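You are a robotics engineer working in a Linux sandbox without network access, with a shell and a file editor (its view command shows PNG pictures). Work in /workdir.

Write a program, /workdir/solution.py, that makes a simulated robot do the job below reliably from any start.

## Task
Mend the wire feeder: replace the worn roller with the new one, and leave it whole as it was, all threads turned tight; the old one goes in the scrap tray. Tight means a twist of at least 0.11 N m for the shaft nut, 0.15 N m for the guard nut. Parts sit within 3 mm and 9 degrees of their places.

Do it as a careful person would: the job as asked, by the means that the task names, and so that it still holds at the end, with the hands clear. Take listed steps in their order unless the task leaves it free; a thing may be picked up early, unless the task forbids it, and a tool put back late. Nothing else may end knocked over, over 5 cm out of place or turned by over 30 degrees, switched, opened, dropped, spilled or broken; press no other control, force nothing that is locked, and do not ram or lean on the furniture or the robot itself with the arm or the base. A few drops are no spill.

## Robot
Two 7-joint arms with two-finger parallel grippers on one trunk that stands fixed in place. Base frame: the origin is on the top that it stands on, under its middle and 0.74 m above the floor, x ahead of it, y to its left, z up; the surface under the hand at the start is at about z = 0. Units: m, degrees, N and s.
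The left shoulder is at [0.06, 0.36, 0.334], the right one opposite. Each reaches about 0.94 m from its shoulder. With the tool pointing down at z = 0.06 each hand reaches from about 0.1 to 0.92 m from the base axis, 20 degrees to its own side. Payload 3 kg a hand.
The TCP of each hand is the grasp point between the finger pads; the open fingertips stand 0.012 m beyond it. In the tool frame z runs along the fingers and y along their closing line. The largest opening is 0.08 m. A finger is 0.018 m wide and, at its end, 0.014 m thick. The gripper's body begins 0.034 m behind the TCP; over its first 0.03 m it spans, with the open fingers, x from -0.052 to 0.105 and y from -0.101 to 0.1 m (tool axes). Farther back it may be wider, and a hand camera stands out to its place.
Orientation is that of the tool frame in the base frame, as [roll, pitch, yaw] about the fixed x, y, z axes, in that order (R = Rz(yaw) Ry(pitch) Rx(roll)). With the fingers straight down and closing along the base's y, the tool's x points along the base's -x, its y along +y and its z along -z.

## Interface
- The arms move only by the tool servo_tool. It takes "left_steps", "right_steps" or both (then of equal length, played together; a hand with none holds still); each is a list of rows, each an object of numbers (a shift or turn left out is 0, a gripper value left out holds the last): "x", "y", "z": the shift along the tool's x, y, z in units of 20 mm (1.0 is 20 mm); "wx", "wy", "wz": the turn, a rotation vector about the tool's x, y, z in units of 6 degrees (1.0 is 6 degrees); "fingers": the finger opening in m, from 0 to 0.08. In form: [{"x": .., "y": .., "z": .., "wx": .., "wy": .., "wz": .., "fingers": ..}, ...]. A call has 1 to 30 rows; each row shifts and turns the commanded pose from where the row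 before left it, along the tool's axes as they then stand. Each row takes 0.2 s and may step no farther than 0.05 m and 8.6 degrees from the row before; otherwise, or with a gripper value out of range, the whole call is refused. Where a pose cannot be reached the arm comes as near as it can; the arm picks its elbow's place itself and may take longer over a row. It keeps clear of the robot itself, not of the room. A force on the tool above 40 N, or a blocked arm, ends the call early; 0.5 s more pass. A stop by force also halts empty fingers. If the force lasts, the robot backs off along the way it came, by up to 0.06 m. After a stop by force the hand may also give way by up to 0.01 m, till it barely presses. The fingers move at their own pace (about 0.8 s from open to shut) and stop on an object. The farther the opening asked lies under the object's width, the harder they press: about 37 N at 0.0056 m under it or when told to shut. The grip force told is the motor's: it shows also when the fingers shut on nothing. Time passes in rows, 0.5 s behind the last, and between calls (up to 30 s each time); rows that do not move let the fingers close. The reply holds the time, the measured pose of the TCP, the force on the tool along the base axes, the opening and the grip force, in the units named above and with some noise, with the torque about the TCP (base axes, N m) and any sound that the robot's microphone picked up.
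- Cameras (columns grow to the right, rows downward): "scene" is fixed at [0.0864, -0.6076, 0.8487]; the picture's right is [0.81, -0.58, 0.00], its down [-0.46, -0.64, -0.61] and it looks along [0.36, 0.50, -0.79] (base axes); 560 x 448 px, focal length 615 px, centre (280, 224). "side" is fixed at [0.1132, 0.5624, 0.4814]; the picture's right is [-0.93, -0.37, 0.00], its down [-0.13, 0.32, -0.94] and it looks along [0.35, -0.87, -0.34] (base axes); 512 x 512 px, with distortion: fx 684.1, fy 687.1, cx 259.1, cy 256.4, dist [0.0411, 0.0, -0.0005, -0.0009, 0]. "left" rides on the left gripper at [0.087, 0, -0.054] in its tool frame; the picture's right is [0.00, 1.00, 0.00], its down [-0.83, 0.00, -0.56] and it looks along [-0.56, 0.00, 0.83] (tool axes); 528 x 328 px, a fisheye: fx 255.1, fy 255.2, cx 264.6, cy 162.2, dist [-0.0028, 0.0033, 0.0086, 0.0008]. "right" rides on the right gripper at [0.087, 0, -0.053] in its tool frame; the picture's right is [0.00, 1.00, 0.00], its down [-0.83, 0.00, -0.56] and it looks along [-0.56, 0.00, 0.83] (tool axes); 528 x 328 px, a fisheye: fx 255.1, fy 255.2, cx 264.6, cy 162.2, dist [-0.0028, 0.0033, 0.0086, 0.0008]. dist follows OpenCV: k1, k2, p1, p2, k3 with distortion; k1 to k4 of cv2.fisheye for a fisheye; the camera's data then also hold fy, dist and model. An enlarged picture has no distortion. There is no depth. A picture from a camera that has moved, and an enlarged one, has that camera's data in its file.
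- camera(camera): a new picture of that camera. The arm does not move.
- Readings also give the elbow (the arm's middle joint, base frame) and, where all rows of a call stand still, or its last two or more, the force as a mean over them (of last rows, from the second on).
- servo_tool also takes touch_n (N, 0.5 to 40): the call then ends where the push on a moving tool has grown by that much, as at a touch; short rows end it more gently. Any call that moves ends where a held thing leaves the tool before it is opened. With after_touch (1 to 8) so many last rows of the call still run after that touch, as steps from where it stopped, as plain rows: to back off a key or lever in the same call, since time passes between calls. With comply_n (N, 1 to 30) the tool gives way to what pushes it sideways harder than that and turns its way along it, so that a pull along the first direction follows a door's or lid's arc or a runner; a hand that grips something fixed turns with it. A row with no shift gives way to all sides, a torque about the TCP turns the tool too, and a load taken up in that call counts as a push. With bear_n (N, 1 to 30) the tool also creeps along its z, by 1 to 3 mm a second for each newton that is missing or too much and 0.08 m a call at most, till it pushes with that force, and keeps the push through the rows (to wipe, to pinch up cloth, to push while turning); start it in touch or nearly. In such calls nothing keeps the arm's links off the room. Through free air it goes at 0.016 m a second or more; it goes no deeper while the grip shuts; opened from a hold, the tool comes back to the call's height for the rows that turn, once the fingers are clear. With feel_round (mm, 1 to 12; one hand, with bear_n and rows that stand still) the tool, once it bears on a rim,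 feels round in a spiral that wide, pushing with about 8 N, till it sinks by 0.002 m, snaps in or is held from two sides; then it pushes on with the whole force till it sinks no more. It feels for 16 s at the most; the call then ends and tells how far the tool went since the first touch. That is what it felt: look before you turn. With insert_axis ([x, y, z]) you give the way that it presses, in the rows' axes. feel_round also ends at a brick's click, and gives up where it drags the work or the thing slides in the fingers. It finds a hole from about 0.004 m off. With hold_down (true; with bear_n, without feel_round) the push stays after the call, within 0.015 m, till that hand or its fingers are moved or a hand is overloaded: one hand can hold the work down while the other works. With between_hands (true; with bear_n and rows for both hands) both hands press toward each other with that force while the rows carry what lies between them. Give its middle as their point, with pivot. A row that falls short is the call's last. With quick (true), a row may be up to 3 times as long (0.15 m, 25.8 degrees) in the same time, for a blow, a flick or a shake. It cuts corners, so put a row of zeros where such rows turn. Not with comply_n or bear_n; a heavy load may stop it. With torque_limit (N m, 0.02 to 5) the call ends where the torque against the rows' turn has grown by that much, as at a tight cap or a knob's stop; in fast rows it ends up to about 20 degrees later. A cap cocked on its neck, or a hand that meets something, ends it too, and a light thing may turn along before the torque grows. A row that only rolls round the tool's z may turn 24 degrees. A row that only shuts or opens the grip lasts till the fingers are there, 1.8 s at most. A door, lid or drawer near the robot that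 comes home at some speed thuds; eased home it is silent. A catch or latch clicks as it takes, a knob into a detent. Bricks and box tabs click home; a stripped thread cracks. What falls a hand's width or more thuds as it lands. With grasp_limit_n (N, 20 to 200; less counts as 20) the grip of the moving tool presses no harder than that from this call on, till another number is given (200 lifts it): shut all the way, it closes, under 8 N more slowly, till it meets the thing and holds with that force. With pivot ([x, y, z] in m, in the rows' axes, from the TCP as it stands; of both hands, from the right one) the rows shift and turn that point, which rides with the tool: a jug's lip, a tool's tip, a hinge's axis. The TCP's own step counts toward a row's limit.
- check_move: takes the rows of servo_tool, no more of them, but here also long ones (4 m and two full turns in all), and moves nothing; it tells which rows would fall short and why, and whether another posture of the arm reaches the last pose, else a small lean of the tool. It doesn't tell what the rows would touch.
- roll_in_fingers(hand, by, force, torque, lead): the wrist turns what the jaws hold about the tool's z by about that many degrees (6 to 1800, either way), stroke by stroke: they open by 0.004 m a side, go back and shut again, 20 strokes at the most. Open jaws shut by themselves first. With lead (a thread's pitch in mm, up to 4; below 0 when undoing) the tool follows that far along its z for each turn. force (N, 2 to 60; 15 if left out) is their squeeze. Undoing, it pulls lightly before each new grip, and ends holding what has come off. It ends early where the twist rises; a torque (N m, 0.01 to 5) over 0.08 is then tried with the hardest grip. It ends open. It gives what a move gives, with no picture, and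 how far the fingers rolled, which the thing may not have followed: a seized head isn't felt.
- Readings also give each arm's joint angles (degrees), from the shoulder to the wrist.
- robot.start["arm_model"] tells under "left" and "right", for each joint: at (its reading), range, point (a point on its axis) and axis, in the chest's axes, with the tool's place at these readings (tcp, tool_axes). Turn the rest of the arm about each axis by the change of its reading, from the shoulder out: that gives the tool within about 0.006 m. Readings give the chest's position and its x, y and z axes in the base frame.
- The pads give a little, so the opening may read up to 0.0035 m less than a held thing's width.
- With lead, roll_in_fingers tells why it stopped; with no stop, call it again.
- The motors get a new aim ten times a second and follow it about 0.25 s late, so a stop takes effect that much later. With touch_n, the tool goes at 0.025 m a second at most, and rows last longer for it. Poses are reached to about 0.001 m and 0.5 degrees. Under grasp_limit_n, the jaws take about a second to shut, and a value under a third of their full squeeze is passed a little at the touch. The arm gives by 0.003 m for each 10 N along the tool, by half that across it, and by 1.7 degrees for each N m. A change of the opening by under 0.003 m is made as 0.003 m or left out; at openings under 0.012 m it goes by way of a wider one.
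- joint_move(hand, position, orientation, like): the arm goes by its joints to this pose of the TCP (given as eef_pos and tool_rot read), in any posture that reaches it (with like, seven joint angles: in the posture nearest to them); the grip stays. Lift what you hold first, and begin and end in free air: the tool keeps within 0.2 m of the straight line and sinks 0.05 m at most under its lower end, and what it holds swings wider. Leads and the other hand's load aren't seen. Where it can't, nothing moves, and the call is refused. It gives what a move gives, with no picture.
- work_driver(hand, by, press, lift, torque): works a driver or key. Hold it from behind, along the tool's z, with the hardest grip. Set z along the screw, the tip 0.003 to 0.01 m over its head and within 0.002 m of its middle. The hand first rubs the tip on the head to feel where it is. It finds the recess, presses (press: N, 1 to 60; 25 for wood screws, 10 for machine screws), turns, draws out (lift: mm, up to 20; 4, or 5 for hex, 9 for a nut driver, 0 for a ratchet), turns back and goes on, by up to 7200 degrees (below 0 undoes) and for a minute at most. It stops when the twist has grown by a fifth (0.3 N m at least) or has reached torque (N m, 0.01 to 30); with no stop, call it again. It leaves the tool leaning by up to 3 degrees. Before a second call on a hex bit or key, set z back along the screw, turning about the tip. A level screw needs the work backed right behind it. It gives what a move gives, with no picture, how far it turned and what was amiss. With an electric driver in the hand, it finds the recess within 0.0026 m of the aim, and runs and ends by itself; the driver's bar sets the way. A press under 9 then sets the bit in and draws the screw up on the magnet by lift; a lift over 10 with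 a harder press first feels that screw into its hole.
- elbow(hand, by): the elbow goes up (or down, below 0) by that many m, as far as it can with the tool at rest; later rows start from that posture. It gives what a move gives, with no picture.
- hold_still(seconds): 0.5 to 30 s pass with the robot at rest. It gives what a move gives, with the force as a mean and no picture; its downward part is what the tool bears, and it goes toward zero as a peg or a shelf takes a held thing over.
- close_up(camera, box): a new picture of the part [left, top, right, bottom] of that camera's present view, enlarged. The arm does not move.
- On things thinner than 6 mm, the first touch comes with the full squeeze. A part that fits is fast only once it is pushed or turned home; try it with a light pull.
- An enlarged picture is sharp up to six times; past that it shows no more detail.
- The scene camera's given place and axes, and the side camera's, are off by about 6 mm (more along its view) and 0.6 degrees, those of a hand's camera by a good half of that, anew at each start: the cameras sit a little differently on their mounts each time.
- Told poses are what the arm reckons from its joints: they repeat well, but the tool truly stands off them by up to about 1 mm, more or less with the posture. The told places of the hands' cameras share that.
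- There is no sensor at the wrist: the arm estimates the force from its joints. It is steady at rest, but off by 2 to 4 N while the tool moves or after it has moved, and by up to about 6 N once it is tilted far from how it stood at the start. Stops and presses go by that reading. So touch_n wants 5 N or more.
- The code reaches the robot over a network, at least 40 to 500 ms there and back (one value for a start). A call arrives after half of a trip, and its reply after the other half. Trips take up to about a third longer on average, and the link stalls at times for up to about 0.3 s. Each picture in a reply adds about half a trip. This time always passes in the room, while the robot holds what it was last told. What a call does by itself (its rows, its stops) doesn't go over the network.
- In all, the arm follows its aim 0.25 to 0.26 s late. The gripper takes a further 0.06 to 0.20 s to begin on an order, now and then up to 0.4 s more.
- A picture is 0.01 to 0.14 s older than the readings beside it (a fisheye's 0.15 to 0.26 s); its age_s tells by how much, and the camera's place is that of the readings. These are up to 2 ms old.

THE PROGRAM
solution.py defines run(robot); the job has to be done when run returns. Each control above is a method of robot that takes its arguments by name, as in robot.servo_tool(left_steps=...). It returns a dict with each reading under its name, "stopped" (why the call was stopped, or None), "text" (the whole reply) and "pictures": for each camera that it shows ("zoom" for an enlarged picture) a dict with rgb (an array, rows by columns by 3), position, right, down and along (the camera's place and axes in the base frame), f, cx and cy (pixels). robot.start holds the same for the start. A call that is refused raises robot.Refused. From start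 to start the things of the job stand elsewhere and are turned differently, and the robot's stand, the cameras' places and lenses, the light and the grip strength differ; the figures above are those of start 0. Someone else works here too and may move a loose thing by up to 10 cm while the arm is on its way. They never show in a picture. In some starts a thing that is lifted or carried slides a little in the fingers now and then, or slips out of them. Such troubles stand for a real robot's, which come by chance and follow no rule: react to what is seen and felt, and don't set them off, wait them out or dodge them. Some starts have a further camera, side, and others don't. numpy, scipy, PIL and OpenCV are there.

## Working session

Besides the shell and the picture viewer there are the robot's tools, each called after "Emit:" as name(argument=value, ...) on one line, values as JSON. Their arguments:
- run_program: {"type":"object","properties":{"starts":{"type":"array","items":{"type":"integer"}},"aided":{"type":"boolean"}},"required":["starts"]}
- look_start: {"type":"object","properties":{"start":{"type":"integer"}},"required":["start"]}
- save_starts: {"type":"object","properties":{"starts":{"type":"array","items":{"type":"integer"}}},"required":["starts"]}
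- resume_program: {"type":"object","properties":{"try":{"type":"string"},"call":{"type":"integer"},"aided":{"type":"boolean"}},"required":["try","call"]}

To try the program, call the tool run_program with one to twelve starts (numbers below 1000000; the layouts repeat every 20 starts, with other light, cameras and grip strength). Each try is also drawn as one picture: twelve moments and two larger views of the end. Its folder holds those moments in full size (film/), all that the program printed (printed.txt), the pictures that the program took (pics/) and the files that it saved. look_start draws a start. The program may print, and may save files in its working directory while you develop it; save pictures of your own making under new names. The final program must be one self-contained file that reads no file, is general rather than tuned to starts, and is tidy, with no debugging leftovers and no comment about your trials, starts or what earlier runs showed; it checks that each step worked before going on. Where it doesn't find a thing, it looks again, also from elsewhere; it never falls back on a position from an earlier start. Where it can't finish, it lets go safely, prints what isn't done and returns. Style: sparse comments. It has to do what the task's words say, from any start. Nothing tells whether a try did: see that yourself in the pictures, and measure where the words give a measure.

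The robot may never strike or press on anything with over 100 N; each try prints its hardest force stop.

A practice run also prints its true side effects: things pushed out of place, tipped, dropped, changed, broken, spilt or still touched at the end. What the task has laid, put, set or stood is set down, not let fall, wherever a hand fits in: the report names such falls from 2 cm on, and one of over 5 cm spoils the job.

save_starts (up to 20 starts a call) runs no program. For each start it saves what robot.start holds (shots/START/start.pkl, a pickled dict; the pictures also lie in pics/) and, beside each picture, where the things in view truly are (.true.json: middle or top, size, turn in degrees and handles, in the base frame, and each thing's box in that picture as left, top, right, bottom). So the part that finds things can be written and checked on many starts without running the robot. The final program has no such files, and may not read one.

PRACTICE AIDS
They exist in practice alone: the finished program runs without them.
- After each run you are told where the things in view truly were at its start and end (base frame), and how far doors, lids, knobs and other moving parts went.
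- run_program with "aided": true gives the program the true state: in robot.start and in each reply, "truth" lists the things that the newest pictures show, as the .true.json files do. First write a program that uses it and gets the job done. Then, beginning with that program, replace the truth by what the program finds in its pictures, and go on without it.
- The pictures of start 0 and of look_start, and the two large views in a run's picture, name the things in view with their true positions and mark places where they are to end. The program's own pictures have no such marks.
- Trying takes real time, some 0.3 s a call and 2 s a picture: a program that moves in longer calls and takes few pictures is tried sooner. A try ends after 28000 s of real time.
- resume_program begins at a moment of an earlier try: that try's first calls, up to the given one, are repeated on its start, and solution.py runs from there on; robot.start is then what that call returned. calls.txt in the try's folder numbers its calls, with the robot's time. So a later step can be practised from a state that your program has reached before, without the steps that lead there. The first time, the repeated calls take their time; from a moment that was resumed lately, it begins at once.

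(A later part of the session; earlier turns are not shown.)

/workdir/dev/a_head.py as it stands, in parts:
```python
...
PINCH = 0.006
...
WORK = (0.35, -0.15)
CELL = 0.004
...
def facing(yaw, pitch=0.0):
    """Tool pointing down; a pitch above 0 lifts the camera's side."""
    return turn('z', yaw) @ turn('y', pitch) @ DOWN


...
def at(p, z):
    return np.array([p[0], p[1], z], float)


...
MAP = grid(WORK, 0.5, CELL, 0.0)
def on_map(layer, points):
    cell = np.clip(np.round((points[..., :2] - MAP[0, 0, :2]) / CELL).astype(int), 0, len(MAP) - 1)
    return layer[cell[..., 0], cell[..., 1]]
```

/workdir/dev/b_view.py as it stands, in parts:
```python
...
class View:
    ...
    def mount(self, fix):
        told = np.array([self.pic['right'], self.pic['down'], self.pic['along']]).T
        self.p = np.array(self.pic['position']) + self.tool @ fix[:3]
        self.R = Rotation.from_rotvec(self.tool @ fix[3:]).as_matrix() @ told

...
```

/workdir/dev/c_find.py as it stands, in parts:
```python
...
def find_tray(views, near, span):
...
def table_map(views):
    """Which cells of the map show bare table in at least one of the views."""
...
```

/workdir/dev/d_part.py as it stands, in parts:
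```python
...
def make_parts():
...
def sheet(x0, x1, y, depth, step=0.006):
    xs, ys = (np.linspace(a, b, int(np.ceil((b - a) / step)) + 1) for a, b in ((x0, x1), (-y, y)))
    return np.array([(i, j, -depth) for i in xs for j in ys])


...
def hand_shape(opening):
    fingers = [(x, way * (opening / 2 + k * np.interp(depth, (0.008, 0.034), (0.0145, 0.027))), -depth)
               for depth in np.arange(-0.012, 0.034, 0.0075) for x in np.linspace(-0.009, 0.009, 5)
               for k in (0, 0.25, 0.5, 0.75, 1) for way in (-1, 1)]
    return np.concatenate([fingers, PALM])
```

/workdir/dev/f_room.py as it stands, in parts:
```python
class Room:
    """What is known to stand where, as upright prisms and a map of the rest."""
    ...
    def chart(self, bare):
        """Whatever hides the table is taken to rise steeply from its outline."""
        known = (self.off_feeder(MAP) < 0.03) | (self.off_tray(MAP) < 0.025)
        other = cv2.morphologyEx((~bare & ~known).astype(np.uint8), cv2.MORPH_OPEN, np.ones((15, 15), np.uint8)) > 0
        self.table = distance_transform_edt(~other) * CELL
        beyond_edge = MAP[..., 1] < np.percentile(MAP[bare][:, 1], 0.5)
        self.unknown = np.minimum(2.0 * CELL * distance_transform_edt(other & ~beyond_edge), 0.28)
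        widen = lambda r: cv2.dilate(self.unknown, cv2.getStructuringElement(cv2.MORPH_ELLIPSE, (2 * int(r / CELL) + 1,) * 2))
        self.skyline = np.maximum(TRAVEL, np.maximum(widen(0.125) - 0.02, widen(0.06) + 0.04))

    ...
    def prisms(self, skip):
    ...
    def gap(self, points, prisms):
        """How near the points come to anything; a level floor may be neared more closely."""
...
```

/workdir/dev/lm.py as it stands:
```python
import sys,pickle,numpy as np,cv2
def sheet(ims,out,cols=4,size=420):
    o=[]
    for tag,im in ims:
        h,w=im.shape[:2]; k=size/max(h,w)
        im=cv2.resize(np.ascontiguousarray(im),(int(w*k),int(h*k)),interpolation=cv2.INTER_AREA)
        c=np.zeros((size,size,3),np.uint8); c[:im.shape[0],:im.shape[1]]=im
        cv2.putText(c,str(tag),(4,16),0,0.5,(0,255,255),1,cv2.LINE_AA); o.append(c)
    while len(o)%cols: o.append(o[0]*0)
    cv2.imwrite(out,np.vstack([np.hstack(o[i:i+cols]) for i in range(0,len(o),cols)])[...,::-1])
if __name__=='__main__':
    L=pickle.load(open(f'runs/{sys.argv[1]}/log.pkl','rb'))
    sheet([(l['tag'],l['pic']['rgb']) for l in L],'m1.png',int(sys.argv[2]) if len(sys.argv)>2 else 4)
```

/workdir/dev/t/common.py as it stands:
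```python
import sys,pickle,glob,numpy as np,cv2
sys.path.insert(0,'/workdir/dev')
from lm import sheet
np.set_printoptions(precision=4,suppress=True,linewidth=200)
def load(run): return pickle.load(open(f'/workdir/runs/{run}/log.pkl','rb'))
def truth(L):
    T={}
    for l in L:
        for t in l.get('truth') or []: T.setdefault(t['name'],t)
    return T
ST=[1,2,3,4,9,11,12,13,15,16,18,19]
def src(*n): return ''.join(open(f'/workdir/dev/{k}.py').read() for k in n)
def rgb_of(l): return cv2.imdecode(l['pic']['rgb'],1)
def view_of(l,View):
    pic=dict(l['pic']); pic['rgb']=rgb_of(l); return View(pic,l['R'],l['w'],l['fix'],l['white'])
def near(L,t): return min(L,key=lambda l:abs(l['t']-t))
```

Emit:
run_program(starts=[100,101,102,109,111,116], aided=true)

```text
start 100: the program ran to its end; ended at 773 s after 500 calls; force stops 0; side effects: none; picture: runs/030_start100/film.png
truly, at the start (base frame, m): new roller middle [0.288, -0.252, 0.008], turned 86.0 degrees; shaft collar middle [0.368, -0.13, 0.069], turned -90.0 degrees; pressure yoke middle [0.395, -0.13, 0.06], turned -90.0 degrees; roller guard middle [0.368, -0.13, 0.106], turned -90.0 degrees; shaft nut middle [0.368, -0.13, 0.082], turned -90.0 degrees; guard nut middle [0.368, -0.178, 0.109], turned -90.0 degrees; worn roller middle [0.368, -0.13, 0.057], turned -90.0 degrees; scrap top [0.377, -0.346, 0.004], turned -15.0 degrees; feeder leaflet middle [0.623, -0.209, 0.133], turned -88.0 degrees; spool nut middle [0.38, 0.0, 0.098], turned -90.0 degrees; wire spool middle [0.38, 0.0, 0.068], turned -90.0 degrees; scrap tray middle [0.377, -0.346, 0.015], turned -15.0 degrees
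truly, at the end (base frame, m): new roller middle [0.368, -0.13, 0.057], turned 90.0 degrees; shaft collar middle [0.368, -0.131, 0.069], turned -90.0 degrees; pressure yoke middle [0.395, -0.13, 0.06], turned -90.0 degrees; roller guard middle [0.368, -0.13, 0.106], turned -90.0 degrees; shaft nut middle [0.368, -0.13, 0.082], turned 40.0 degrees; guard nut middle [0.368, -0.178, 0.108], turned 8.0 degrees; worn roller middle [0.378, -0.346, 0.012], turned -61.0 degrees; scrap top [0.377, -0.346, 0.004], turned -15.0 degrees; spool nut middle [0.38, 0.0, 0.098], turned -90.0 degrees; wire spool middle [0.38, 0.0, 0.068], turned -90.0 degrees; stem sleeve middle [0.265, 0.26, 0.028], turned 90.0 degrees; stem sleeve middle [0.265, 0.315, 0.028], turned 90.0 degrees; spoon leaf middle [0.325, 0.332, 0.034], turned -90.0 degrees; stem sleeve middle [0.265, 0.37, 0.028], turned 90.0 degrees; stem parts board middle [0.375, 0.315, 0.011], turned -90.0 degrees; spoon leaf middle [0.395, 0.332, 0.034], turned -90.0 degrees
DONE

start 101: the program ran to its end; ended at 607 s after 362 calls; force stops 0; side effects: wf yoke is still touched; picture: runs/030_start101/film.png
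truly, at the start (base frame, m): new roller middle [0.208, -0.195, 0.008], turned -112.0 degrees; shaft collar middle [0.318, -0.23, 0.069], turned -90.0 degrees; pressure yoke middle [0.345, -0.23, 0.06], turned -90.0 degrees; roller guard middle [0.318, -0.23, 0.106], turned -90.0 degrees; shaft nut middle [0.318, -0.23, 0.082], turned -90.0 degrees; guard nut middle [0.318, -0.278, 0.109], turned -90.0 degrees; worn roller middle [0.318, -0.23, 0.057], turned -90.0 degrees; scrap top [0.273, -0.419, 0.004], turned -93.0 degrees; feeder leaflet middle [0.58, -0.18, 0.133], turned -94.0 degrees; scrap tray middle [0.273, -0.419, 0.015], turned -93.0 degrees; spool nut middle [0.33, -0.1, 0.098], turned -90.0 degrees; wire spool middle [0.33, -0.1, 0.068], turned -90.0 degrees; centre disc middle [0.425, 0.17, 0.014], turned 90.0 degrees
truly, at the end (base frame, m): new roller middle [0.23, -0.243, 0.008], turned -115.0 degrees; shaft collar middle [0.218, -0.018, 0.004], turned -75.0 degrees; pressure yoke middle [0.299, -0.621, 0.36], turned -90.0 degrees; roller guard middle [0.178, -0.098, 0.011], turned 0.0 degrees; shaft nut middle [0.313, 0.07, 0.009], turned 30.0 degrees; guard nut middle [0.274, 0.014, 0.01], turned -179.0 degrees; worn roller middle [0.274, -0.419, 0.012], turned -108.0 degrees; scrap top [0.274, -0.419, 0.004], turned -93.0 degrees; spool nut middle [0.33, -0.1, 0.098], turned -90.0 degrees; wire spool middle [0.33, -0.1, 0.068], turned -90.0 degrees; scrap tray middle [0.274, -0.419, 0.015], turned -93.0 degrees; feeder leaflet middle [0.58, -0.18, 0.133], turned -94.0 degrees; stem sleeve middle [0.215, 0.16, 0.028], turned 90.0 degrees
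FAIL Stuck('the new roller could not be picked up')

start 102: the program ran to its end; ended at 338 s after 219 calls; force stops 0; side effects: wf roller worn is still touched; wf yoke is still touched; picture: runs/030_start102/film.png
truly, at the start (base frame, m): new roller middle [0.257, -0.205, 0.008], turned -129.0 degrees; shaft collar middle [0.368, -0.23, 0.069], turned -90.0 degrees; pressure yoke middle [0.395, -0.23, 0.06], turned -90.0 degrees; roller guard middle [0.368, -0.23, 0.106], turned -90.0 degrees; shaft nut middle [0.368, -0.23, 0.082], turned -90.0 degrees; guard nut middle [0.368, -0.278, 0.109], turned -90.0 degrees; worn roller middle [0.368, -0.23, 0.057], turned -90.0 degrees; scrap top [0.247, -0.44, 0.004], turned 167.0 degrees; feeder leaflet middle [0.603, -0.194, 0.133], turned -91.0 degrees; spool nut middle [0.38, -0.1, 0.098], turned -90.0 degrees; wire spool middle [0.38, -0.1, 0.068], turned -90.0 degrees; scrap tray middle [0.247, -0.44, 0.015], turned 167.0 degrees; centre disc middle [0.475, 0.17, 0.014], turned 90.0 degrees; petal holder middle [0.475, 0.255, 0.019], turned -90.0 degrees
truly, at the end (base frame, m): new roller middle [0.257, -0.205, 0.008], turned -129.0 degrees; shaft collar middle [0.323, 0.087, 0.004], turned 60.0 degrees; pressure yoke middle [0.299, -0.62, 0.36], turned -90.0 degrees; roller guard middle [0.25, -0.002, 0.011], turned -90.0 degrees; shaft nut middle [0.346, 0.03, 0.009], turned 46.0 degrees; guard nut middle [0.258, -0.131, 0.01], turned -125.0 degrees; worn roller middle [0.232, -0.38, 0.248], turned -77.0 degrees; scrap top [0.247, -0.44, 0.004], turned 167.0 degrees; scrap tray middle [0.247, -0.44, 0.015], turned 167.0 degrees; spool nut middle [0.38, -0.1, 0.098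], turned -90.0 degrees; wire spool middle [0.38, -0.1, 0.068], turned -90.0 degrees; feeder leaflet middle [0.603, -0.194, 0.133], turned -91.0 degrees
FAIL Stuck('the tray is out of reach')

start 109: the program ran to its end; ended at 761 s after 497 calls; force stops 0; side effects: none; picture: runs/030_start109/film.png
truly, at the start (base frame, m): new roller middle [0.299, -0.373, 0.008], turned -8.0 degrees; shaft collar middle [0.368, -0.18, 0.069], turned -90.0 degrees; pressure yoke middle [0.395, -0.18, 0.06], turned -90.0 degrees; roller guard middle [0.368, -0.18, 0.106], turned -90.0 degrees; shaft nut middle [0.368, -0.18, 0.082], turned -90.0 degrees; guard nut middle [0.368, -0.228, 0.109], turned -90.0 degrees; worn roller middle [0.368, -0.18, 0.057], turned -90.0 degrees; scrap top [0.482, -0.386, 0.004], turned -58.0 degrees; feeder leaflet middle [0.611, -0.084, 0.133], turned -88.0 degrees; spool nut middle [0.38, -0.05, 0.098], turned -90.0 degrees; wire spool middle [0.38, -0.05, 0.068], turned -90.0 degrees; scrap tray middle [0.482, -0.386, 0.015], turned -58.0 degrees
truly, at the end (base frame, m): new roller middle [0.368, -0.18, 0.057], turned 2.0 degrees; shaft collar middle [0.369, -0.18, 0.069], turned -90.0 degrees; pressure yoke middle [0.395, -0.18, 0.06], turned -90.0 degrees; roller guard middle [0.368, -0.18, 0.106], turned -91.0 degrees; shaft nut middle [0.368, -0.18, 0.082], turned 36.0 degrees; guard nut middle [0.368, -0.228, 0.108], turned 133.0 degrees; worn roller middle [0.48, -0.385, 0.012], turned -56.0 degrees; scrap top [0.482, -0.386, 0.004], turned -58.0 degrees; spool nut middle [0.38, -0.05, 0.098], turned -90.0 degrees; wire spool middle [0.38, -0.05, 0.068], turned -90.0 degrees; stem parts board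 middle [0.375, 0.265, 0.011], turned -90.0 degrees; spoon leaf middle [0.395, 0.282, 0.034], turned -90.0 degrees; centre disc middle [0.475, 0.22, 0.014], turned 90.0 degrees; petal holder middle [0.475, 0.305, 0.019], turned -90.0 degrees
DONE

start 111: the program ran to its end; ended at 613 s after 336 calls; force stops 0; side effects: wf yoke is still touched; picture: runs/030_start111/film.png
truly, at the start (base frame, m): new roller middle [0.212, -0.236, 0.008], turned -175.0 degrees; shaft collar middle [0.318, -0.18, 0.069], turned -90.0 degrees; pressure yoke middle [0.345, -0.18, 0.06], turned -90.0 degrees; roller guard middle [0.318, -0.18, 0.106], turned -90.0 degrees; shaft nut middle [0.318, -0.18, 0.082], turned -90.0 degrees; guard nut middle [0.318, -0.228, 0.109], turned -90.0 degrees; worn roller middle [0.318, -0.18, 0.057], turned -90.0 degrees; scrap top [0.278, -0.36, 0.004], turned 91.0 degrees; feeder leaflet middle [0.548, -0.065, 0.133], turned -84.0 degrees; spool nut middle [0.33, -0.05, 0.098], turned -90.0 degrees; wire spool middle [0.33, -0.05, 0.068], turned -90.0 degrees; scrap tray middle [0.278, -0.36, 0.015], turned 91.0 degrees
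truly, at the end (base frame, m): new roller middle [0.318, -0.18, 0.057], turned 94.0 degrees; shaft collar middle [0.318, -0.179, 0.069], turned 135.0 degrees; pressure yoke middle [0.299, -0.619, 0.358], turned -90.0 degrees; roller guard middle [0.242, 0.07, 0.011], turned 0.0 degrees; shaft nut middle [0.21, -0.05, 0.009], turned 119.0 degrees; guard nut middle [0.21, -0.114, 0.01], turned -106.0 degrees; worn roller middle [0.279, -0.362, 0.012], turned 137.0 degrees; scrap top [0.278, -0.36, 0.004], turned 91.0 degrees; spool nut middle [0.33, -0.05, 0.098], turned -90.0 degrees; wire spool middle [0.33, -0.05, 0.068], turned -90.0 degrees; scrap tray middle [0.278, -0.36, 0.015], turned 91.0 degrees; feeder leaflet middle [0.548, -0.065, 0.133], turned -84.0 degrees; stem sleeve middle [0.215, 0.21, 0.028], turned 90.0 degrees; centre disc middle [0.425, 0.22, 0.014], turned 90.0 degrees
FAIL Stuck('the collar is not home')

start 116: the program ran to its end; ended at 371 s after 206 calls; force stops 0; side effects: wf yoke is still touched; picture: runs/030_start116/film.png
truly, at the start (base frame, m): new roller middle [0.464, -0.16, 0.008], turned -20.0 degrees; shaft collar middle [0.368, -0.13, 0.069], turned -90.0 degrees; pressure yoke middle [0.395, -0.13, 0.06], turned -90.0 degrees; roller guard middle [0.368, -0.13, 0.106], turned -90.0 degrees; shaft nut middle [0.368, -0.13, 0.082], turned -90.0 degrees; guard nut middle [0.368, -0.178, 0.109], turned -90.0 degrees; worn roller middle [0.368, -0.13, 0.057], turned -90.0 degrees; scrap top [0.42, -0.306, 0.004], turned -92.0 degrees; spool nut middle [0.38, 0.0, 0.098], turned -90.0 degrees; feeder leaflet middle [0.614, -0.048, 0.133], turned -94.0 degrees; wire spool middle [0.38,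 0.0, 0.068], turned -90.0 degrees; scrap tray middle [0.42, -0.306, 0.015], turned -92.0 degrees; centre disc middle [0.475, 0.27, 0.014], turned 90.0 degrees
truly, at the end (base frame, m): new roller middle [0.464, -0.16, 0.008], turned -20.0 degrees; shaft collar middle [0.371, 0.134, 0.004], turned -90.0 degrees; pressure yoke middle [0.301, -0.621, 0.36], turned -90.0 degrees; roller guard middle [0.226, -0.059, 0.011], turned 0.0 degrees; shaft nut middle [0.259, 0.03, 0.009], turned 78.0 degrees; guard nut middle [0.259, -0.131, 0.01], turned 117.0 degrees; worn roller middle [0.42, -0.307, 0.012], turned 148.0 degrees; scrap top [0.42, -0.306, 0.004], turned -92.0 degrees; scrap tray middle [0.42, -0.306, 0.015], turned -92.0 degrees; spool nut middle [0.38, 0.0, 0.098], turned -90.0 degrees; wire spool middle [0.38, 0.0, 0.068], turned -90.0 degrees; feeder leaflet middle [0.614, -0.048, 0.133], turned -94.0 degrees
FAIL Stuck('the new roller is out of reach')
```

```bash
cd /workdir; cat > dev/lg.sh <<'E'
# usage: lg.sh run from_pattern [n]
sed -n "/$2/,\$p" /workdir/runs/$1/log.txt | grep -v "roll -\?[0-9]\|close_on L .* nut -> True\|^ *File\|^    [a-z]\|\^^\|Traceback" | sed 's/  */ /g; s/\[ /[/g; s/ \]/]/g' | cut -c1-${4:-170} | head -${3:-40}
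E
echo 101; bash dev/lg.sh 030_start101 "fit new" 32; echo 102; bash dev/lg.sh 030_start102 "> scrap" 8; echo 111; bash dev/lg.sh 030_start111 "fit collar" 30;  echo 116; bash dev/lg.sh 030_start116 "fit new" 8
```

```text
101
 378.0 > fit new roller #216
 378.0 > pick L new roller #216
 378.0 choose L [336] new roller -> ([208.2 -196. 19.] y-22/p0 0.0514)
 387.7 swing_to [208.2 -196. 220.] y-22/p0 -> True | tcp [208.4 -196.1 220.1] F [0.8 -0.4 1.] w 0.0517
 390.0 inspect L new roller [208.2 -196. 0.] 0.0120 -> True | est [208.6 -195.6 0.] 68 true [208 -195 8] y-112.0 t0
 393.5 still_there L new roller -> False | tcp [208.4 -195. 50.9] F [1.1 0.4 1.] w 0.0517 | est [208.6 -195.6 0.] 68 true [230 -243 8] y-115.0 t0
 399.6 > search L new roller #229
 419.8 inspect L new roller [230. -246. 0.] 0.0200 -> True | est [230.2 -244.2 0.] 66 true [230 -243 8] y-115.0 t0
 419.8 choose L [336] new roller -> ([230.2 -244.2 19.] y-24/p0 0.0514)
 425.3 inspect L new roller [230.2 -244.2 0.] 0.0120 -> False | est [230.2 -244.2 0.] 66 true [230 -243 8] y-115.0 t0
 429.4 > search L new roller #248
 449.6 inspect L new roller [231.5 -246. 0.] 0.0200 -> True | est [230.1 -244.2 0.] 66 true [230 -243 8] y-115.0 t0
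 449.6 choose L [336] new roller -> ([230.1 -244.2 19.] y-24/p0 0.0514)
 455.1 inspect L new roller [230.1 -244.2 0.] 0.0120 -> False | est [230.1 -244.2 0.] 66 true [230 -243 8] y-115.0 t0
 459.1 > search L new roller #267
 478.9 inspect L new roller [230. -247.5 0.] 0.0200 -> True | est [230.2 -243.9 0.] 66 true [230 -243 8] y-115.0 t0
 478.9 choose L [336] new roller -> ([230.2 -243.9 19.] y-24/p0 0.0514)
 484.4 inspect L new roller [230.2 -243.9 0.] 0.0120 -> False | est [230.2 -243.9 0.] 66 true [230 -243 8] y-115.0 t0
 488.4 > search L new roller #286
 508.6 inspect L new roller [230. -246. 0.] 0.0200 -> True | est [230.2 -244.2 0.] 66 true [230 -243 8] y-115.0 t0
 508.6 choose L [336] new roller -> ([230.2 -244.2 19.] y-24/p0 0.0514)
 513.8 inspect L new roller [230.2 -244.2 0.] 0.0120 -> False | est [230.2 -244.2 0.] 66 true [230 -243 8] y-115.0 t0
 517.8 > search L new roller #305
 537.8 inspect L new roller [230. -246. 0.] 0.0200 -> True | est [230.4 -244.2 0.] 66 true [230 -243 8] y-115.0 t0
 537.8 choose L [336] new roller -> ([230.4 -244.2 19.] y-24/p0 0.0514)
 543.1 inspect L new roller [230.4 -244.2 0.] 0.0120 -> False | est [230.4 -244.2 0.] 66 true [230 -243 8] y-115.0 t0
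 547.1 > search L new roller #324
 567.1 inspect L new roller [233. -246. 0.] 0.0200 -> True | est [230.4 -244. 0.] 66 true [230 -243 8] y-115.0 t0
 567.1 choose L [336] new roller -> ([230.4 -244. 19.] y-24/p0 0.0514)
 572.7 inspect L new roller [230.4 -244. 0.] 0.0120 -> False | est [230.4 -244. 0.] 66 true [230 -243 8] y-115.0 t0
 576.7 > search L new roller #343
 597.0 inspect L new roller [231.5 -246. 0.] 0.0200 -> True | est [230.3 -244. 0.] 66 true [230 -243 8] y-115.0 t0
102
 330.7 > scrap L worn roller #190
 333.7 swing_to [232.1 -380.2 260.] y-77/p0 -> False | tcp [232.4 -380.6 259.7] F [0.5 0.7 -1.] w 0.0374
 334.9 no reach: ow 2, 3, 4 (row 2: the arm would meet the other arm; short by 0.053 m and 29.0 de
 334.9 no reach: ow 2, 3, 4 (row 2: the arm would meet the other arm; short by 0.053 m and 23.0 de
 334.9 no reach: ow 2, 3, 4, 5 (row 2: the arm would meet the other arm; short by 0.036 m and 23.0
 334.9 no reach: ow 2, 3, 4, 5, 6 (row 2: the arm would meet the other arm; short by 0.018 m and 2
 334.9 no reach: ow 2, 3, 4, 5 (row 2: the arm would meet the other arm; short by 0.027 m and 21.0
 334.9 no reach: ow 2, 3, 4, 5 (row 2: the arm would meet the other arm; short by 0.029 m and 31.0
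111
 407.1 > fit collar #225
 407.1 > pick L collar #225
 407.1 choose L [336] collar -> ([353.9 85.8 13.7] y-90/p0 0.0288)
 411.0 inspect L collar [353.9 85.9 0.] 0.0120 -> True | est [354.1 84.9 0.] 0 true [354 86 4] y-90.0 t0
 414.6 still_there L collar -> False | tcp [354.8 84.5 46.4] F [-2.3 -3.1 -0.1] w 0.0285 | est [354.1 84.9 0.] 0 true [420 61 4] y-77.0 t0
 420.7 > search L collar #234
 428.7 swing_to [220. -150. 330.] y0/p0 -> True | tcp [220. -149.8 330.] F [0.4 -3.1 -0.4] w 0.0798
 445.0 inspect L collar [419. 58.5 0.] 0.0200 -> True | est [419.8 59.9 0.] 0 true [420 61 4] y-77.0 t0
 445.0 choose L [336] collar -> ([418.6 59.6 15.3] y15/p-12 0.0288)
 450.7 inspect L collar [419.8 59.9 0.] 0.0120 -> True | est [421.4 61.7 0.] 0 true [420 61 4] y-77.0 t0
 454.3 still_there L collar -> True | tcp [420.2 61. 47.3] F [1.1 -2.8 0.7] w 0.0288 | est [421.4 61.7 0.] 0 true [420 61 4] y-77.0 t0
 457.6 lower 0.0153 -> False | tcp [420.2 61.2 15.6] F [0.7 -3.1 1.6] w 0.0288
 458.7 close_on L collar -> True | tcp [420.1 61.2 15.7] F [0.6 -3.1 1.8] w 0.0147 | est [421.4 61.7 0.] 0 true [419 61 4] y-76.0 t0
 461.0 > park L collar #261
 461.0 choose L [24] collar 4 -> ([355. 87. 15.7] y-135/p-12 0.0268)
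 472.0 lower 0.0097 -> True | tcp [354.7 86. 15.5] F [-0.3 -4.6 0.5] w 0.0147
 475.4 set_down L collar ([355. 87. 15.7] y-135/p-12 0.0268) -> True | tcp [354.7 85.7 170.8] F [0.8 -3. -1.9] w 0.0269 | est [353.7 84.9 0.] -150 true [355 86 4] y134.0 
 475.4 > pick L collar #267
 475.4 choose L [336] collar -> ([353.7 85. 13.7] y-90/p0 0.0288)
 479.4 inspect L collar [353.7 84.9 0.] 0.0120 -> True | est [355.1 85.3 0.] 0 true [355 86 4] y134.0 t0
 483.0 still_there L collar -> True | tcp [355.8 85.3 45.4] F [-1.4 -4.3 -0.6] w 0.0298 | est [355.1 85.3 0.] 0 true [355 86 4] y134.0 t0
 486.4 lower 0.0137 -> False | tcp [355.4 85.7 13.9] F [-1.6 -2.7 0.7] w 0.0298
 487.5 close_on L collar -> True | tcp [355.3 85.8 14.] F [-1.7 -2.6 1.] w 0.0147 | est [355.1 85.3 0.] 0 true [355 86 4] y135.0 t0
 490.0 > slide_on L collar #278
 497.6 lower 0.0750 -> True | tcp [317.9 -179.9 81.6] F [0.3 -3.2 0.8] w 0.0147
 503.5 #283 servo_tool STOP stopped in row 5 (left hand): it sank and bears again, or is held from two sides; the commanded pose is now the measured one
 504.8 lower 0.0750 -> True | tcp [318.4 -181.4 81.3] F [-0.5 -1.6 -0.3] w 0.0147
 511.6 #285 servo_tool STOP stopped in row 5 (left hand): it sank and bears again, or is held from two sides; the commanded pose is now the measured one
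 512.9 lower 0.0750 -> True | tcp [317.1 -181.1 81.7] F [0.2 -3.1 0.2] w 0.0147
 519.2 #287 servo_tool STOP stopped in row 5 (left hand): it sank and bears again, or is held from two sides; the commanded pose is now the measured one
116
 371.3 > fit new roller #206
 371.3 > pick L new roller #206
 371.3 choose L [336] new roller -> None
 JOB.work(); print('DONE', end='')
<run_path>.Stuck: the new roller is out of reach

 371.3 end [367.7 -129.6 0.] 0.10125188635501739
```

```bash
cd /workdir; bash dev/lg.sh 030_start100 "fit collar" 70 150; grep "roll " runs/030_start100/log.txt | tail -22 | awk 'NR%2==0' | sed 's/  */ /g' | cut -c1-170
```

```text
 396.8 > fit collar #236
 396.8 > pick L collar #236
 396.8 choose L [336] collar -> ([370.1 134.2 13.7] y-90/p0 0.0288)
 400.3 inspect L collar [370.2 134.2 0.] 0.0120 -> True | est [370.8 133.2 0.] 0 true [370 134 4] y-90.0 t0
 403.5 still_there L collar -> True | tcp [371.2 133.6 46.1] F [-0.9 -0.5 2.6] w 0.0285 | est [370.8 133.2 0.] 0 true [370 134 4] y-90.0 t0
 406.4 lower 0.0137 -> False | tcp [370.8 133. 14.1] F [0. 0.4 3.5] w 0.0285
 407.8 close_on L collar -> True | tcp [370.7 133.1 14.1] F [0.1 0.5 3.5] w 0.015 | est [370.8 133.2 0.] 0 true [371 134 4] y-90.0 t0
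 410.0 > slide_on L collar #247
 415.6 lower 0.0751 -> True | tcp [368.2 -129.6 95.1] F [-1.1 -1.2 2.7] w 0.015
 421.7 #252 servo_tool STOP stopped in row 5 (left hand): it sank and bears again, or is held from two sides; the commanded pose is now the measured o
 421.7 slide_on -> True | tcp [368.6 -131.1 79.1] F [-0.9 0.4 2.] w 0.015 | est [370.8 133.2 0.] 0 true [368 -131 69] y-90.0 t1
 427.9 lower 0.0890 -> False | tcp [368.3 -129.6 89.4] F [-0.1 1.1 2.7] w 0.0096
 430.0 lower 0.0800 -> True | tcp [368.3 -129.3 85.3] F [-0.9 -0.5 4.1] w 0.0096
 431.6 height_of L collar -> 0.0003 | tcp [368.3 -129.5 170.2] F [-0.4 -1.1 -0.7] w 0.0096 | est [368.1 -129.4 65.] -0 true [368 -131 69] y-90.0 t0
 431.6 > fit shaft nut #259
 431.6 > pick L shaft nut #259
 431.6 choose L [336] shaft nut -> ([258. 29.6 19.] y-48/p0 0.0366)
 434.9 inspect L shaft nut [258. 29.6 0.] 0.0120 -> True | est [258.4 30. 0.] 0 true [258 30 9] y84.0 t0
 438.0 still_there L shaft nut -> True | tcp [258.5 29.8 51.2] F [-1.2 -1.2 3.] w 0.0366 | est [258.4 30. 0.] 0 true [258 30 9] y84.0 t0
 440.9 lower 0.0190 -> False | tcp [258.9 30.2 19.5] F [-0.6 1.6 2.8] w 0.0366
 444.2 > slide_on L shaft nut #270
 449.8 lower 0.0945 -> True | tcp [368.1 -130.6 99.2] F [0.1 1. 3.6] w 0.0231
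 449.8 slide_on -> True | tcp [368.1 -130.6 99.2] F [0.1 1. 3.6] w 0.0231 | est [258.4 30. 0.] 0 true [368 -130 88] y41.0 t0
 449.8 > screw_down L shaft nut #274
 553.8 twist_of L -> 0.5790 | tcp [368.2 -129.6 92.4] F [0.6 1. 1.4] w 0.0228
 559.5 lower 0.1070 -> False | tcp [367.8 -129.9 107.4] F [-0.3 0.3 2.] w 0.0
 561.3 lower 0.0980 -> True | tcp [367.9 -130.1 103.7] F [0.2 0.8 2.] w 0.0
 562.7 height_of L shaft nut -> 0.0007 | tcp [368.1 -129.1 169.5] F [-0.4 -1. 0.] w 0.0 | est [368.1 -129.4 73.] -0 true [368 -130 82] y40.0 t0
 562.7 > fit_yoke yoke #355
 570.6 > slide_on R yoke #360
 575.7 lower 0.0757 -> True | tcp [396.2 -129.5 96.9] F [0.4 -1.6 0.3] w 0.0693
 582.2 #365 servo_tool STOP stopped in row 5 (right hand): it sank and bears again, or is held from two sides; the commanded pose is now the measured 
 582.2 slide_on -> True | tcp [395.5 -130.7 79.9] F [1.7 -1.2 -0.9] w 0.0693 | est [395.1 -129.5 45.] -0 true [395 -130 60] y-90.0 t1
 588.5 lower 0.0920 -> False | tcp [395.1 -129.5 92.2] F [0. -1.4 0.6] w 0.0
 590.8 lower 0.0830 -> True | tcp [395. -129.4 87.7] F [-0.5 -2.1 -0.9] w 0.0
 592.4 height_of R yoke -> -0.0003 | tcp [395. -129.9 170.3] F [-0.4 -0.7 0.1] w 0.0 | est [395.1 -129.5 45.] -0 true [395 -130 60] y-90.0 t0
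 597.5 > fit guard #375
 597.5 > pick L guard #375
 597.5 choose L [28] guard -> ([226.4 -58.5 21.] y-1/p0 0.0273)
 604.9 swing_to [226.4 -58.5 220.] y-1/p0 -> True | tcp [226.2 -59. 219.4] F [0. -0.2 2.4] w 0.027
 606.9 inspect L guard [226.4 -58.5 0.] 0.0120 -> True | est [226.2 -58.5 0.] 90 true [227 -59 11] y0.0 t0
 610.3 still_there L guard -> True | tcp [226.2 -59.2 53.1] F [-1.3 -1.1 1.6] w 0.027 | est [226.2 -58.5 0.] 90 true [227 -59 11] y0.0 t0
 613.2 lower 0.0210 -> False | tcp [226.4 -59.3 21.5] F [0.4 0.9 3.8] w 0.027
 614.5 close_on L guard -> True | tcp [226.5 -59.1 21.4] F [-0.4 -0.2 2.9] w 0.0132 | est [226.2 -58.5 0.] 90 true [227 -59 11] y0.0 t0
 616.7 > slide_on L guard #390
 624.6 lower 0.1124 -> True | tcp [368. -129.4 116.6] F [-0.4 -2.2 2.8] w 0.0132
 624.6 slide_on -> True | tcp [368. -129.4 116.6] F [-0.4 -2.2 2.8] w 0.0132 | est [226.2 -58.5 0.] 90 true [368 -130 107] y-90.0 t1
 630.0 lower 0.1330 -> False | tcp [368.4 -129.8 133.5] F [-0.3 -0.6 3.1] w 0.0
 632.2 lower 0.1240 -> True | tcp [368.5 -130.1 129.1] F [-1. 0.3 2.8] w 0.0
 633.4 height_of L guard -> 0.0001 | tcp [368.3 -129. 170.] F [-2.1 0. 1.1] w 0.0 | est [368.1 -129.4 95.] -0 true [368 -130 106] y-90.0 t0
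 633.4 > fit guard nut #401
 633.4 > pick L guard nut #401
 633.4 choose L [336] guard nut -> ([258.2 -130.3 19.8] y-15/p0 0.0375)
 637.5 inspect L guard nut [258.2 -130.2 0.] 0.0120 -> True | est [258.6 -129.6 0.] 0 true [258 -130 10] y119.0 t0
 640.6 still_there L guard nut -> True | tcp [258.4 -130.2 51.8] F [1.8 0.1 6.] w 0.0381 | est [258.6 -129.6 0.] 0 true [258 -130 10] y119.0 t0
 643.5 lower 0.0198 -> False | tcp [258. -129.7 19.8] F [-0.6 0.2 2.9] w 0.0381
 646.7 > slide_on L guard nut #412
 653.0 lower 0.1208 -> True | tcp [368.2 -177.9 125.1] F [1.5 -1.6 2.8] w 0.024
 653.0 slide_on -> True | tcp [368.2 -177.9 125.1] F [1.5 -1.6 2.8] w 0.024 | est [258.6 -129.6 0.] 0 true [368 -178 114] y44.0 t0
 653.0 > screw_down L guard nut #416
 760.8 twist_of L -> 0.4472 | tcp [368.5 -176.9 118.9] F [-1.4 -0.7 1.] w 0.0237
 766.0 lower 0.1340 -> False | tcp [367.8 -176.7 133.5] F [-2.3 0.3 3.3] w 0.0
 768.1 lower 0.1250 -> True | tcp [367.2 -177.2 130.3] F [-2. 0.3 2.9] w 0.0
 769.2 height_of L guard nut -> 0.0003 | tcp [367.6 -176.8 170.1] F [-0.4 -0.3 1.2] w 0.0 | est [367.8 -177.4 99.] -0 true [368 -178 108] y8.0 t0
 773.2 end [368.1 -129.4 0.] -0.2809651072535045
 289.9 roll -239 dz 3.5 [ 367.9 -129.6 101.9] F [-1.4 0.5 1.7] Tz 0.06 w 0.0231 [ 92 31 -34 120 28 37 57] true [ 368 -130 92] y147.0 t0
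 460.6 roll 240 dz -0.7 [ 368.3 -130. 97.8] F [-0.4 -0.7 2.1] Tz -0.05 w 0.0231 [ 19 33 39 119 -33 39 -143] true [ 368 -130 87] y28.0 t0
 478.1 roll 239 dz -0.7 [ 368.1 -129.5 96.5] F [2. 1.4 2.2] Tz 0.16 w 0.0231 [ 18 34 39 119 -35 38 -142] true [ 368 -130 86] y-93.0 t0
 494.9 roll 240 dz -0.7 [ 368.3 -130. 95.4] F [ 1.2 -0.9 2.3] Tz 0.04 w 0.0231 [ 18 34 39 119 -34 38 -142] true [ 368 -130 85] y147.0 t0
 512.0 roll 240 dz -0.9 [ 368.2 -129.8 93.7] F [0.1 2.7 4.3] Tz 0.06 w 0.0228 [ 18 34 40 119 -36 38 -141] true [ 368 -130 83] y26.0 t0
 529.5 roll 240 dz -0.9 [ 367.9 -129.5 92.2] F [-1.8 1.6 2.2] Tz 0.1 w 0.0228 [ 17 35 40 119 -36 38 -141] true [ 368 -130 82] y40.0 t0
 664.1 roll 240 dz -0.4 [ 368. -177.6 124.1] F [ 0.8 -6. 1.2] Tz 0.17 w 0.024 [ 29 33 33 111 -26 43 -148] true [ 368 -178 113] y30.0 t0
 682.0 roll 240 dz -0.8 [ 368.1 -177.5 122.7] F [ 1.7 -5.7 3. ] Tz 0.21 w 0.024 [ 28 34 34 111 -27 43 -148] true [ 368 -178 112] y-90.0 t0
 699.5 roll 240 dz -0.7 [ 368.2 -177.5 121.7] F [-0.4 -5.6 4.4] Tz 0.14 w 0.024 [ 28 34 34 111 -28 43 -147] true [ 368 -178 111] y149.0 t0
 717.6 roll 240 dz -0.8 [ 368.1 -177.8 119.8] F [ 0.2 -5.4 0.4] Tz 0.1 w 0.024 [ 27 35 35 111 -28 43 -146] true [ 368 -178 109] y29.0 t0
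 736.1 roll 240 dz -0.9 [ 367.6 -177.2 118.5] F [-1.2 -3.8 3.8] Tz -0.08 w 0.0237 [ 26 35 36 111 -29 43 -146] true [ 368 -178 108] y10.0 t0
```

```bash
cd /workdir; bash dev/lg.sh 030_start111 " 519.2 " 40 190 | grep -v "STOP\|choose"; cat > dev/t/v6.py <<'E'
from common import *
exec(src('a_head','b_view','c_find','d_part','e_arm','f_room'))
ims=[]
L=load('030_start101')
for t in (419.8,425.3): ims.append((t,rgb_of(near(L,t))))
L=load('030_start116'); V=[view_of(l,View) for l in L[:3]]
for v in V: v.rgb=v.pic['rgb']/L[4]['white']; v.rgb=v.rgb.astype(np.float32); v.mount(L[-1]['fix'])
room=Room(make_parts()); room.shaft=np.array([.3677,-.1296,0]); room.yaw=0.1; s,room.tray,room.tray_yaw=find_tray(V,WORK,0.35)
bare=table_map(V); room.chart(bare)
im=np.dstack([room.unknown/0.28*255,bare*120,(room.unknown>0)*100]).astype(np.uint8)
c=np.round((np.array([.464,-.16])-MAP[0,0,:2])/CELL).astype(int); cv2.circle(im,(int(c[1]),int(c[0])),5,(255,255,255))
ims.append(('map',im)); ims.append(('v',V[2].pic['rgb']))
sheet(ims,'/workdir/m1.png',4,350)
E
cd dev/t; python3 v6.py
```

```text
 524.0 lower 0.0750 -> True | tcp [318.5 -177.9 98.9] F [-0.9 -3.7 1.] w 0.0147
 529.4 lower 0.0750 -> True | tcp [318.8 -180.4 81.3] F [-0.3 -2.7 -0.1] w 0.0147
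 535.8 lower 0.0750 -> True | tcp [317.3 -180.1 81.3] F [1. -2.7 0.1] w 0.0147
 548.1 lower 0.0750 -> True | tcp [318.2 -181.5 81.3] F [-0.4 -2.2 1.4] w 0.0147
 554.0 lower 0.0750 -> True | tcp [317.5 -180.2 81.3] F [0.5 -3. 0.8] w 0.0147
 560.9 lower 0.0750 -> True | tcp [318.8 -180.6 81.2] F [-1. -2.5 0.7] w 0.0147
 567.0 slide_on -> False | tcp [317.4 -179.8 100.7] F [0.3 -5. -1.2] w 0.0147 | est [355.1 85.3 0.] 0 true [318 -179 89] y135.0 t1
 567.0 > park L collar #306
 576.5 lower 0.0080 -> True | tcp [354.1 86.4 16.4] F [0.4 -2.8 -0.1] w 0.0147
 577.9 lower 0.0080 -> True | tcp [354.1 86.4 16.4] F [0.3 -3.3 0.] w 0.0147
 579.3 lower 0.0080 -> True | tcp [354.1 86.4 16.4] F [-0.1 -3.5 0.5] w 0.0147
 582.7 set_down L collar ([354. 86.5 14.] y-90/p0 0.0268) -> True | tcp [353.3 86.7 169.6] F [-0.2 -2.7 -1.6] w 0.0267 | est [354.1 86. 0.] -0 true [354 88 4] y135.0 t0
 582.7 > pick L collar #315
 585.9 inspect L collar [354.1 86. 0.] 0.0120 -> True | est [353.9 86.8 0.] 0 true [354 88 4] y135.0 t0
 589.5 still_there L collar -> True | tcp [354.3 87.3 46.3] F [-0.6 -2.6 -0.8] w 0.0298 | est [353.9 86.8 0.] 0 true [354 88 4] y135.0 t0
 592.8 lower 0.0137 -> False | tcp [353.8 86.7 13.9] F [0.2 -3.1 2.2] w 0.0298
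 594.1 close_on L collar -> True | tcp [353.8 86.7 13.8] F [-0.4 -2.9 0.9] w 0.015 | est [353.9 86.8 0.] 0 true [354 88 4] y135.0 t0
 596.4 > slide_on L collar #326
 604.3 lower 0.0748 -> True | tcp [318.1 -180.1 79.] F [0.5 -2.2 2.2] w 0.015
 604.3 slide_on -> True | tcp [318.1 -180.1 79.] F [0.5 -2.2 2.2] w 0.015 | est [353.9 86.8 0.] 0 true [318 -179 69] y135.0 t0
 611.3 lower 0.0890 -> True | tcp [318.2 -180.1 90.6] F [-0.6 -2.4 0.3] w 0.0099
 612.8 height_of L collar -> 0.0056 | tcp [317.9 -180.3 170.2] F [0.5 -1.2 -1.1] w 0.0099 | est [318.1 -180. 65.] -0 true [318 -179 69] y135.0 t0
 JOB.work(); print('DONE', end='')
<run_path>.Stuck: the collar is not home

 612.8 end [318.1 -180. 0.] -0.023228069792095966Traceback (most recent call last):
  File "/workdir/dev/t/v6.py", line 13, in <module>
    sheet(ims,'/workdir/m1.png',4,350)
    ~~~~~^^^^^^^^^^^^^^^^^^^^^^^^^^^^^
  File "<string>", line 381, in sheet
  File "<string>", line 381, in <genexpr>
TypeError: unsupported operand type(s) for -: 'str' and 'list'
```

View /workdir/m1.png

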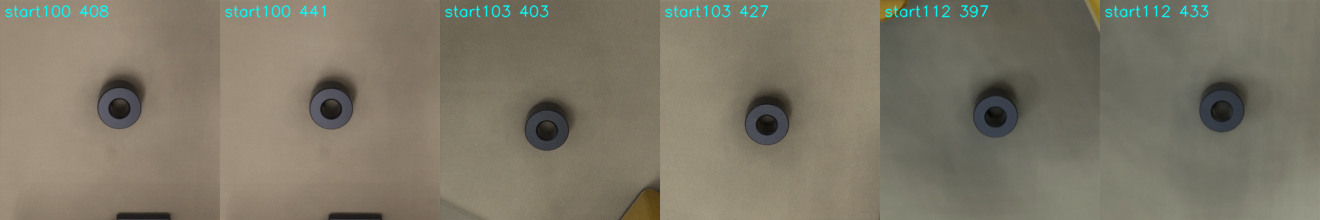

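```bash
cd /workdir; sed -i 's/sheet(/panel(/g' dev/d_part.py; cd dev/t; python3 v6.py
```

```text
(no output)
```

View /workdir/m1.png

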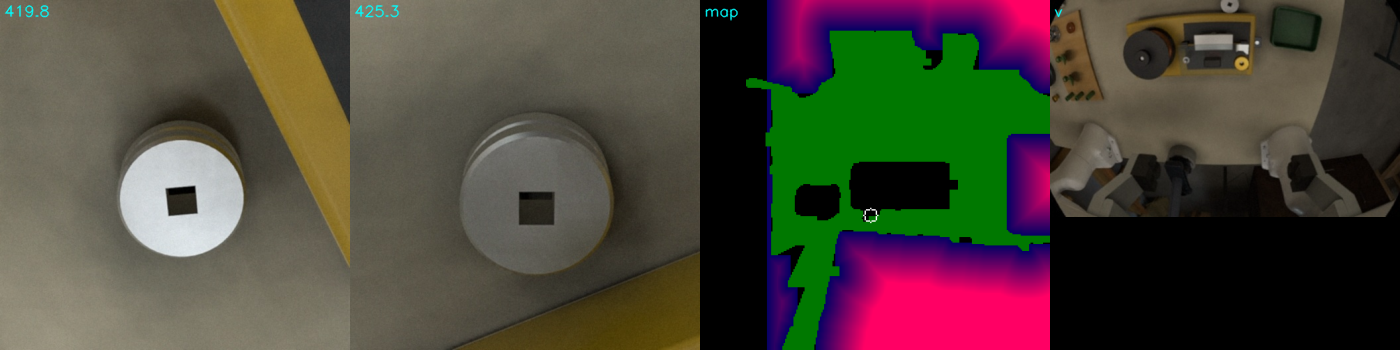

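```bash
cd /workdir; cat > dev/t/v6.py <<'E'
from common import *
exec(src('a_head','b_view','c_find','d_part','e_arm','f_room').replace('2.0 * CELL * dist','1.8 * CELL * dist'))
for run in ('030_start116','029_start104','029_start112'):
    L=load(run); V=[view_of(l,View) for l in L[:3]]
    for v in V: v.rgb=(v.pic['rgb']/L[4]['white']).astype(np.float32); v.mount(L[-1]['fix'])
    T=L[5]['truth']
    room=Room(make_parts()); room.shaft=at(T['shaft nut']['c'],0); room.yaw=0.; s,room.tray,room.tray_yaw=find_tray(V,WORK,0.35)
    room.chart(table_map(V)); room.parts=[]
    c=at(T['new roller']['c'],0.013); pr=room.prisms(None); H=hand_shape(0.0474)
    x=np.arange(c[0],0.7,0.002); h=on_map(room.unknown,np.c_[x,0*x+c[1]]); print(run,c,'edge',x[(h>0).argmax()],T['feeder leaflet']['c'],T['feeder leaflet'].get('size'))
    out=[]
    for yaw in range(-180,180,5):
        for pitch in range(-24,54,6):
            R=facing(yaw,pitch); p=c-PINCH*R[:,2]; out.append((round(room.gap(p+H@R.T,pr)*1e3,1),yaw,pitch))
    print(sorted(out)[::-1][:14])
E
cd dev/t; python3 v6.py
```

```text
030_start116 [ 0.464 -0.16   0.013] edge 0.512 [ 0.614 -0.048  0.133] [0.42, 0.193, 0.265]
[(np.float64(4.0), -10, 12), (np.float64(1.3), -5, 12), (np.float64(0.9), -15, 12), (np.float64(0.7), 10, 18), (np.float64(0.7), 5, 18), (np.float64(0.7), 0, 18), (np.float64(0.7), -5, 18), (np.float64(0.7), -10, 18), (np.float64(0.6), 15, 18), (np.float64(0.6), -15, 18), (np.float64(0.2), -5, 0), (np.float64(0.0), -5, 6), (np.float64(-0.3), 175, 12), (np.float64(-0.5), -10, 0)]
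029_start104 [ 0.468 -0.202  0.013] edge 0.55 [ 0.639 -0.111  0.133] [0.42, 0.193, 0.265]
[(np.float64(15.9), -5, 24), (np.float64(14.7), 170, 6), (np.float64(14.4), 175, 6), (np.float64(14.2), -10, 24), (np.float64(13.8), 0, 24), (np.float64(13.1), 165, 6), (np.float64(13.0), 160, 6), (np.float64(12.3), -180, 6), (np.float64(11.7), -15, 18), (np.float64(11.6), -10, 18), (np.float64(11.2), -20, 18), (np.float64(11.1), 150, 0), (np.float64(10.8), 155, 6), (np.float64(10.8), 5, 18)]
029_start112 [ 0.435 -0.098  0.013] edge 0.49300000000000005 [ 0.588 -0.113  0.133] [0.42, 0.193, 0.265]
[(np.float64(14.9), 10, 12), (np.float64(14.9), 5, 12), (np.float64(14.9), 0, 12), (np.float64(12.7), -10, 12), (np.float64(12.4), 10, 6), (np.float64(11.4), 15, 12), (np.float64(11.3), -5, 12), (np.float64(10.7), -5, 6), (np.float64(10.7), -10, 6), (np.float64(9.7), 0, 6), (np.float64(9.6), -15, 12), (np.float64(9.0), 170, 12), (np.float64(9.0), 165, 12), (np.float64(8.8), 160, 12)]
```

```bash
cd /workdir; tail -n 32 runs/011_start1/solution.py | cut -c1-200; for d in runs/011_start*; do echo -n "$d: "; grep -c . $d/calls.txt; grep -i "left the tool\|slip\|lost" $d/printed.txt $d/log.txt 2>/dev/null | cut -c1-230 | head -4; done
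```

```text
    n0=T['new roller']['c']
    L.go([S[0],S[1],0.3],down(-90)); upd(L.r)
    robot.camera(camera='left')
    if np.linalg.norm(n0-T['new roller']['c'])>0.003: P('  NEW MOVED early',n0,T['new roller']['c'])
    spots=[np.array([0.19,-0.06,0]),np.array([0.18,0.02,0])]
    for k in range(7):
        c=T['new roller']['c']; yaw=-90
        if abs(c[0]-S[0]-0.012)<0.17 and c[1]>S[1]-0.12: yaw=0
        if abs(c[0]-S[0]-0.012)<0.12 and c[1]<S[1]-0.12 and c[1]>S[1]-0.19: yaw=-179
        if np.hypot(c[0]-0.06,c[1]-0.36)>0.79: P('far'); break
        ok=True
        for z in (0.17,0.10,0.06,0.017):
            L.go([c[0],c[1],z],down(yaw),fingers=0.06,**(dict(step=0.01,touch_n=8) if z<0.05 else {})); upd(L.r)
            c1=T['new roller']['c']
            if np.linalg.norm(c1-c)>0.003 or L.r['stopped']: P('  NEW MOVED',z,c,c1,L.r['stopped']); L.go([c[0],c[1],0.17]); ok=False; break
        if not ok: continue
        if T['new roller']['tilt']>10: P('tilted',T['new roller']); break
        L.servo([{'fingers':0.0}],grasp_limit_n=40); upd(L.r)
        out=[]
        sp=spots[k%2]
        lost=False
        for p,y in [([c[0],c[1],0.08],yaw),([c[0],c[1],0.16],yaw),([S[0],S[1],0.16],-90),([S[0],S[1],0.145],-90),([sp[0],sp[1],0.16],-90),([sp[0],sp[1],0.03],-90)]:
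            L.go(p,down(y)); upd(L.r); t=T['new roller']
            rel=L.R.T@(t['c']-L.p)*1000
            out.append('%s/%d'%(rel.round(0).astype(int).tolist(),t['tilt']))
            if L.r['stopped'] or L.w<0.03:
                P('  STOP',L.r['time'],L.r['stopped'],L.w,L.g,L.p,t['c'],t['tilt'],[l for l in L.r['text'].split('\n') if not l.startswith(('left','right_','chest','time'))]); lost=True; break
        P(k,L.r['time'],' '.join(out))
        if not lost: L.go([sp[0],sp[1],0.012],step=0.001,touch_n=5)
        L.servo([{'fingers':0.06}]); L.go([L.cp[0],L.cp[1],0.25]); upd(robot.camera(camera='left'))
        if lost: P('   lies',T['new roller']['c'],T['new roller']['tilt'])

runs/011_start1: 81
runs/011_start10: 108
runs/011_start11: 104
runs/011_start13: 108
runs/011_start14: 73
runs/011_start14/log.txt:  STOP 16.1 stopped in row 2 (left hand): the held thing left the tool; the commanded pose is now the measured one 0.0 18.1 [ 0.2696 -0.1934  0.0812] [ 0.272 -0.206  0.008] 0 ['stopped in row 2 (left hand)
runs/011_start14/log.txt:  STOP 82.4 stopped in row 2 (left hand): the held thing left the tool; the commanded pose is now the measured one 0.0 25.7 [ 0.1909 -0.0596  0.1593] [ 0.178 -0.048  0.008] 0 ['stopped in row 2 (left hand)
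runs/011_start15: 54
runs/011_start17: 103
runs/011_start17/log.txt:  STOP 167.0 stopped in row 1 (left hand): the held thing left the tool; the commanded pose is now the measured one 0.0 20.2 [0.1798 0.0205 0.1122] [0.18  0.019 0.008] 0 ['stopped in row 1 (left hand): the
runs/011_start3: 31
runs/011_start30: 108
runs/011_start5: 96
runs/011_start5/log.txt:  STOP 79.4 stopped in row 2 (left hand): the held thing left the tool; the commanded pose is now the measured one 0.0 22.7 [ 0.1903 -0.0606  0.08  ] [ 0.195 -0.062  0.008] 0 ['stopped in row 2 (left hand):
runs/011_start5/log.txt:  STOP 90.0 stopped in row 2 (left hand): the held thing left the tool; the commanded pose is now the measured one 0.0 23.2 [ 0.1954 -0.0612  0.0801] [ 0.196 -0.066  0.008] 0 ['stopped in row 2 (left hand):
runs/011_start50: 108
runs/011_start8: 84
```

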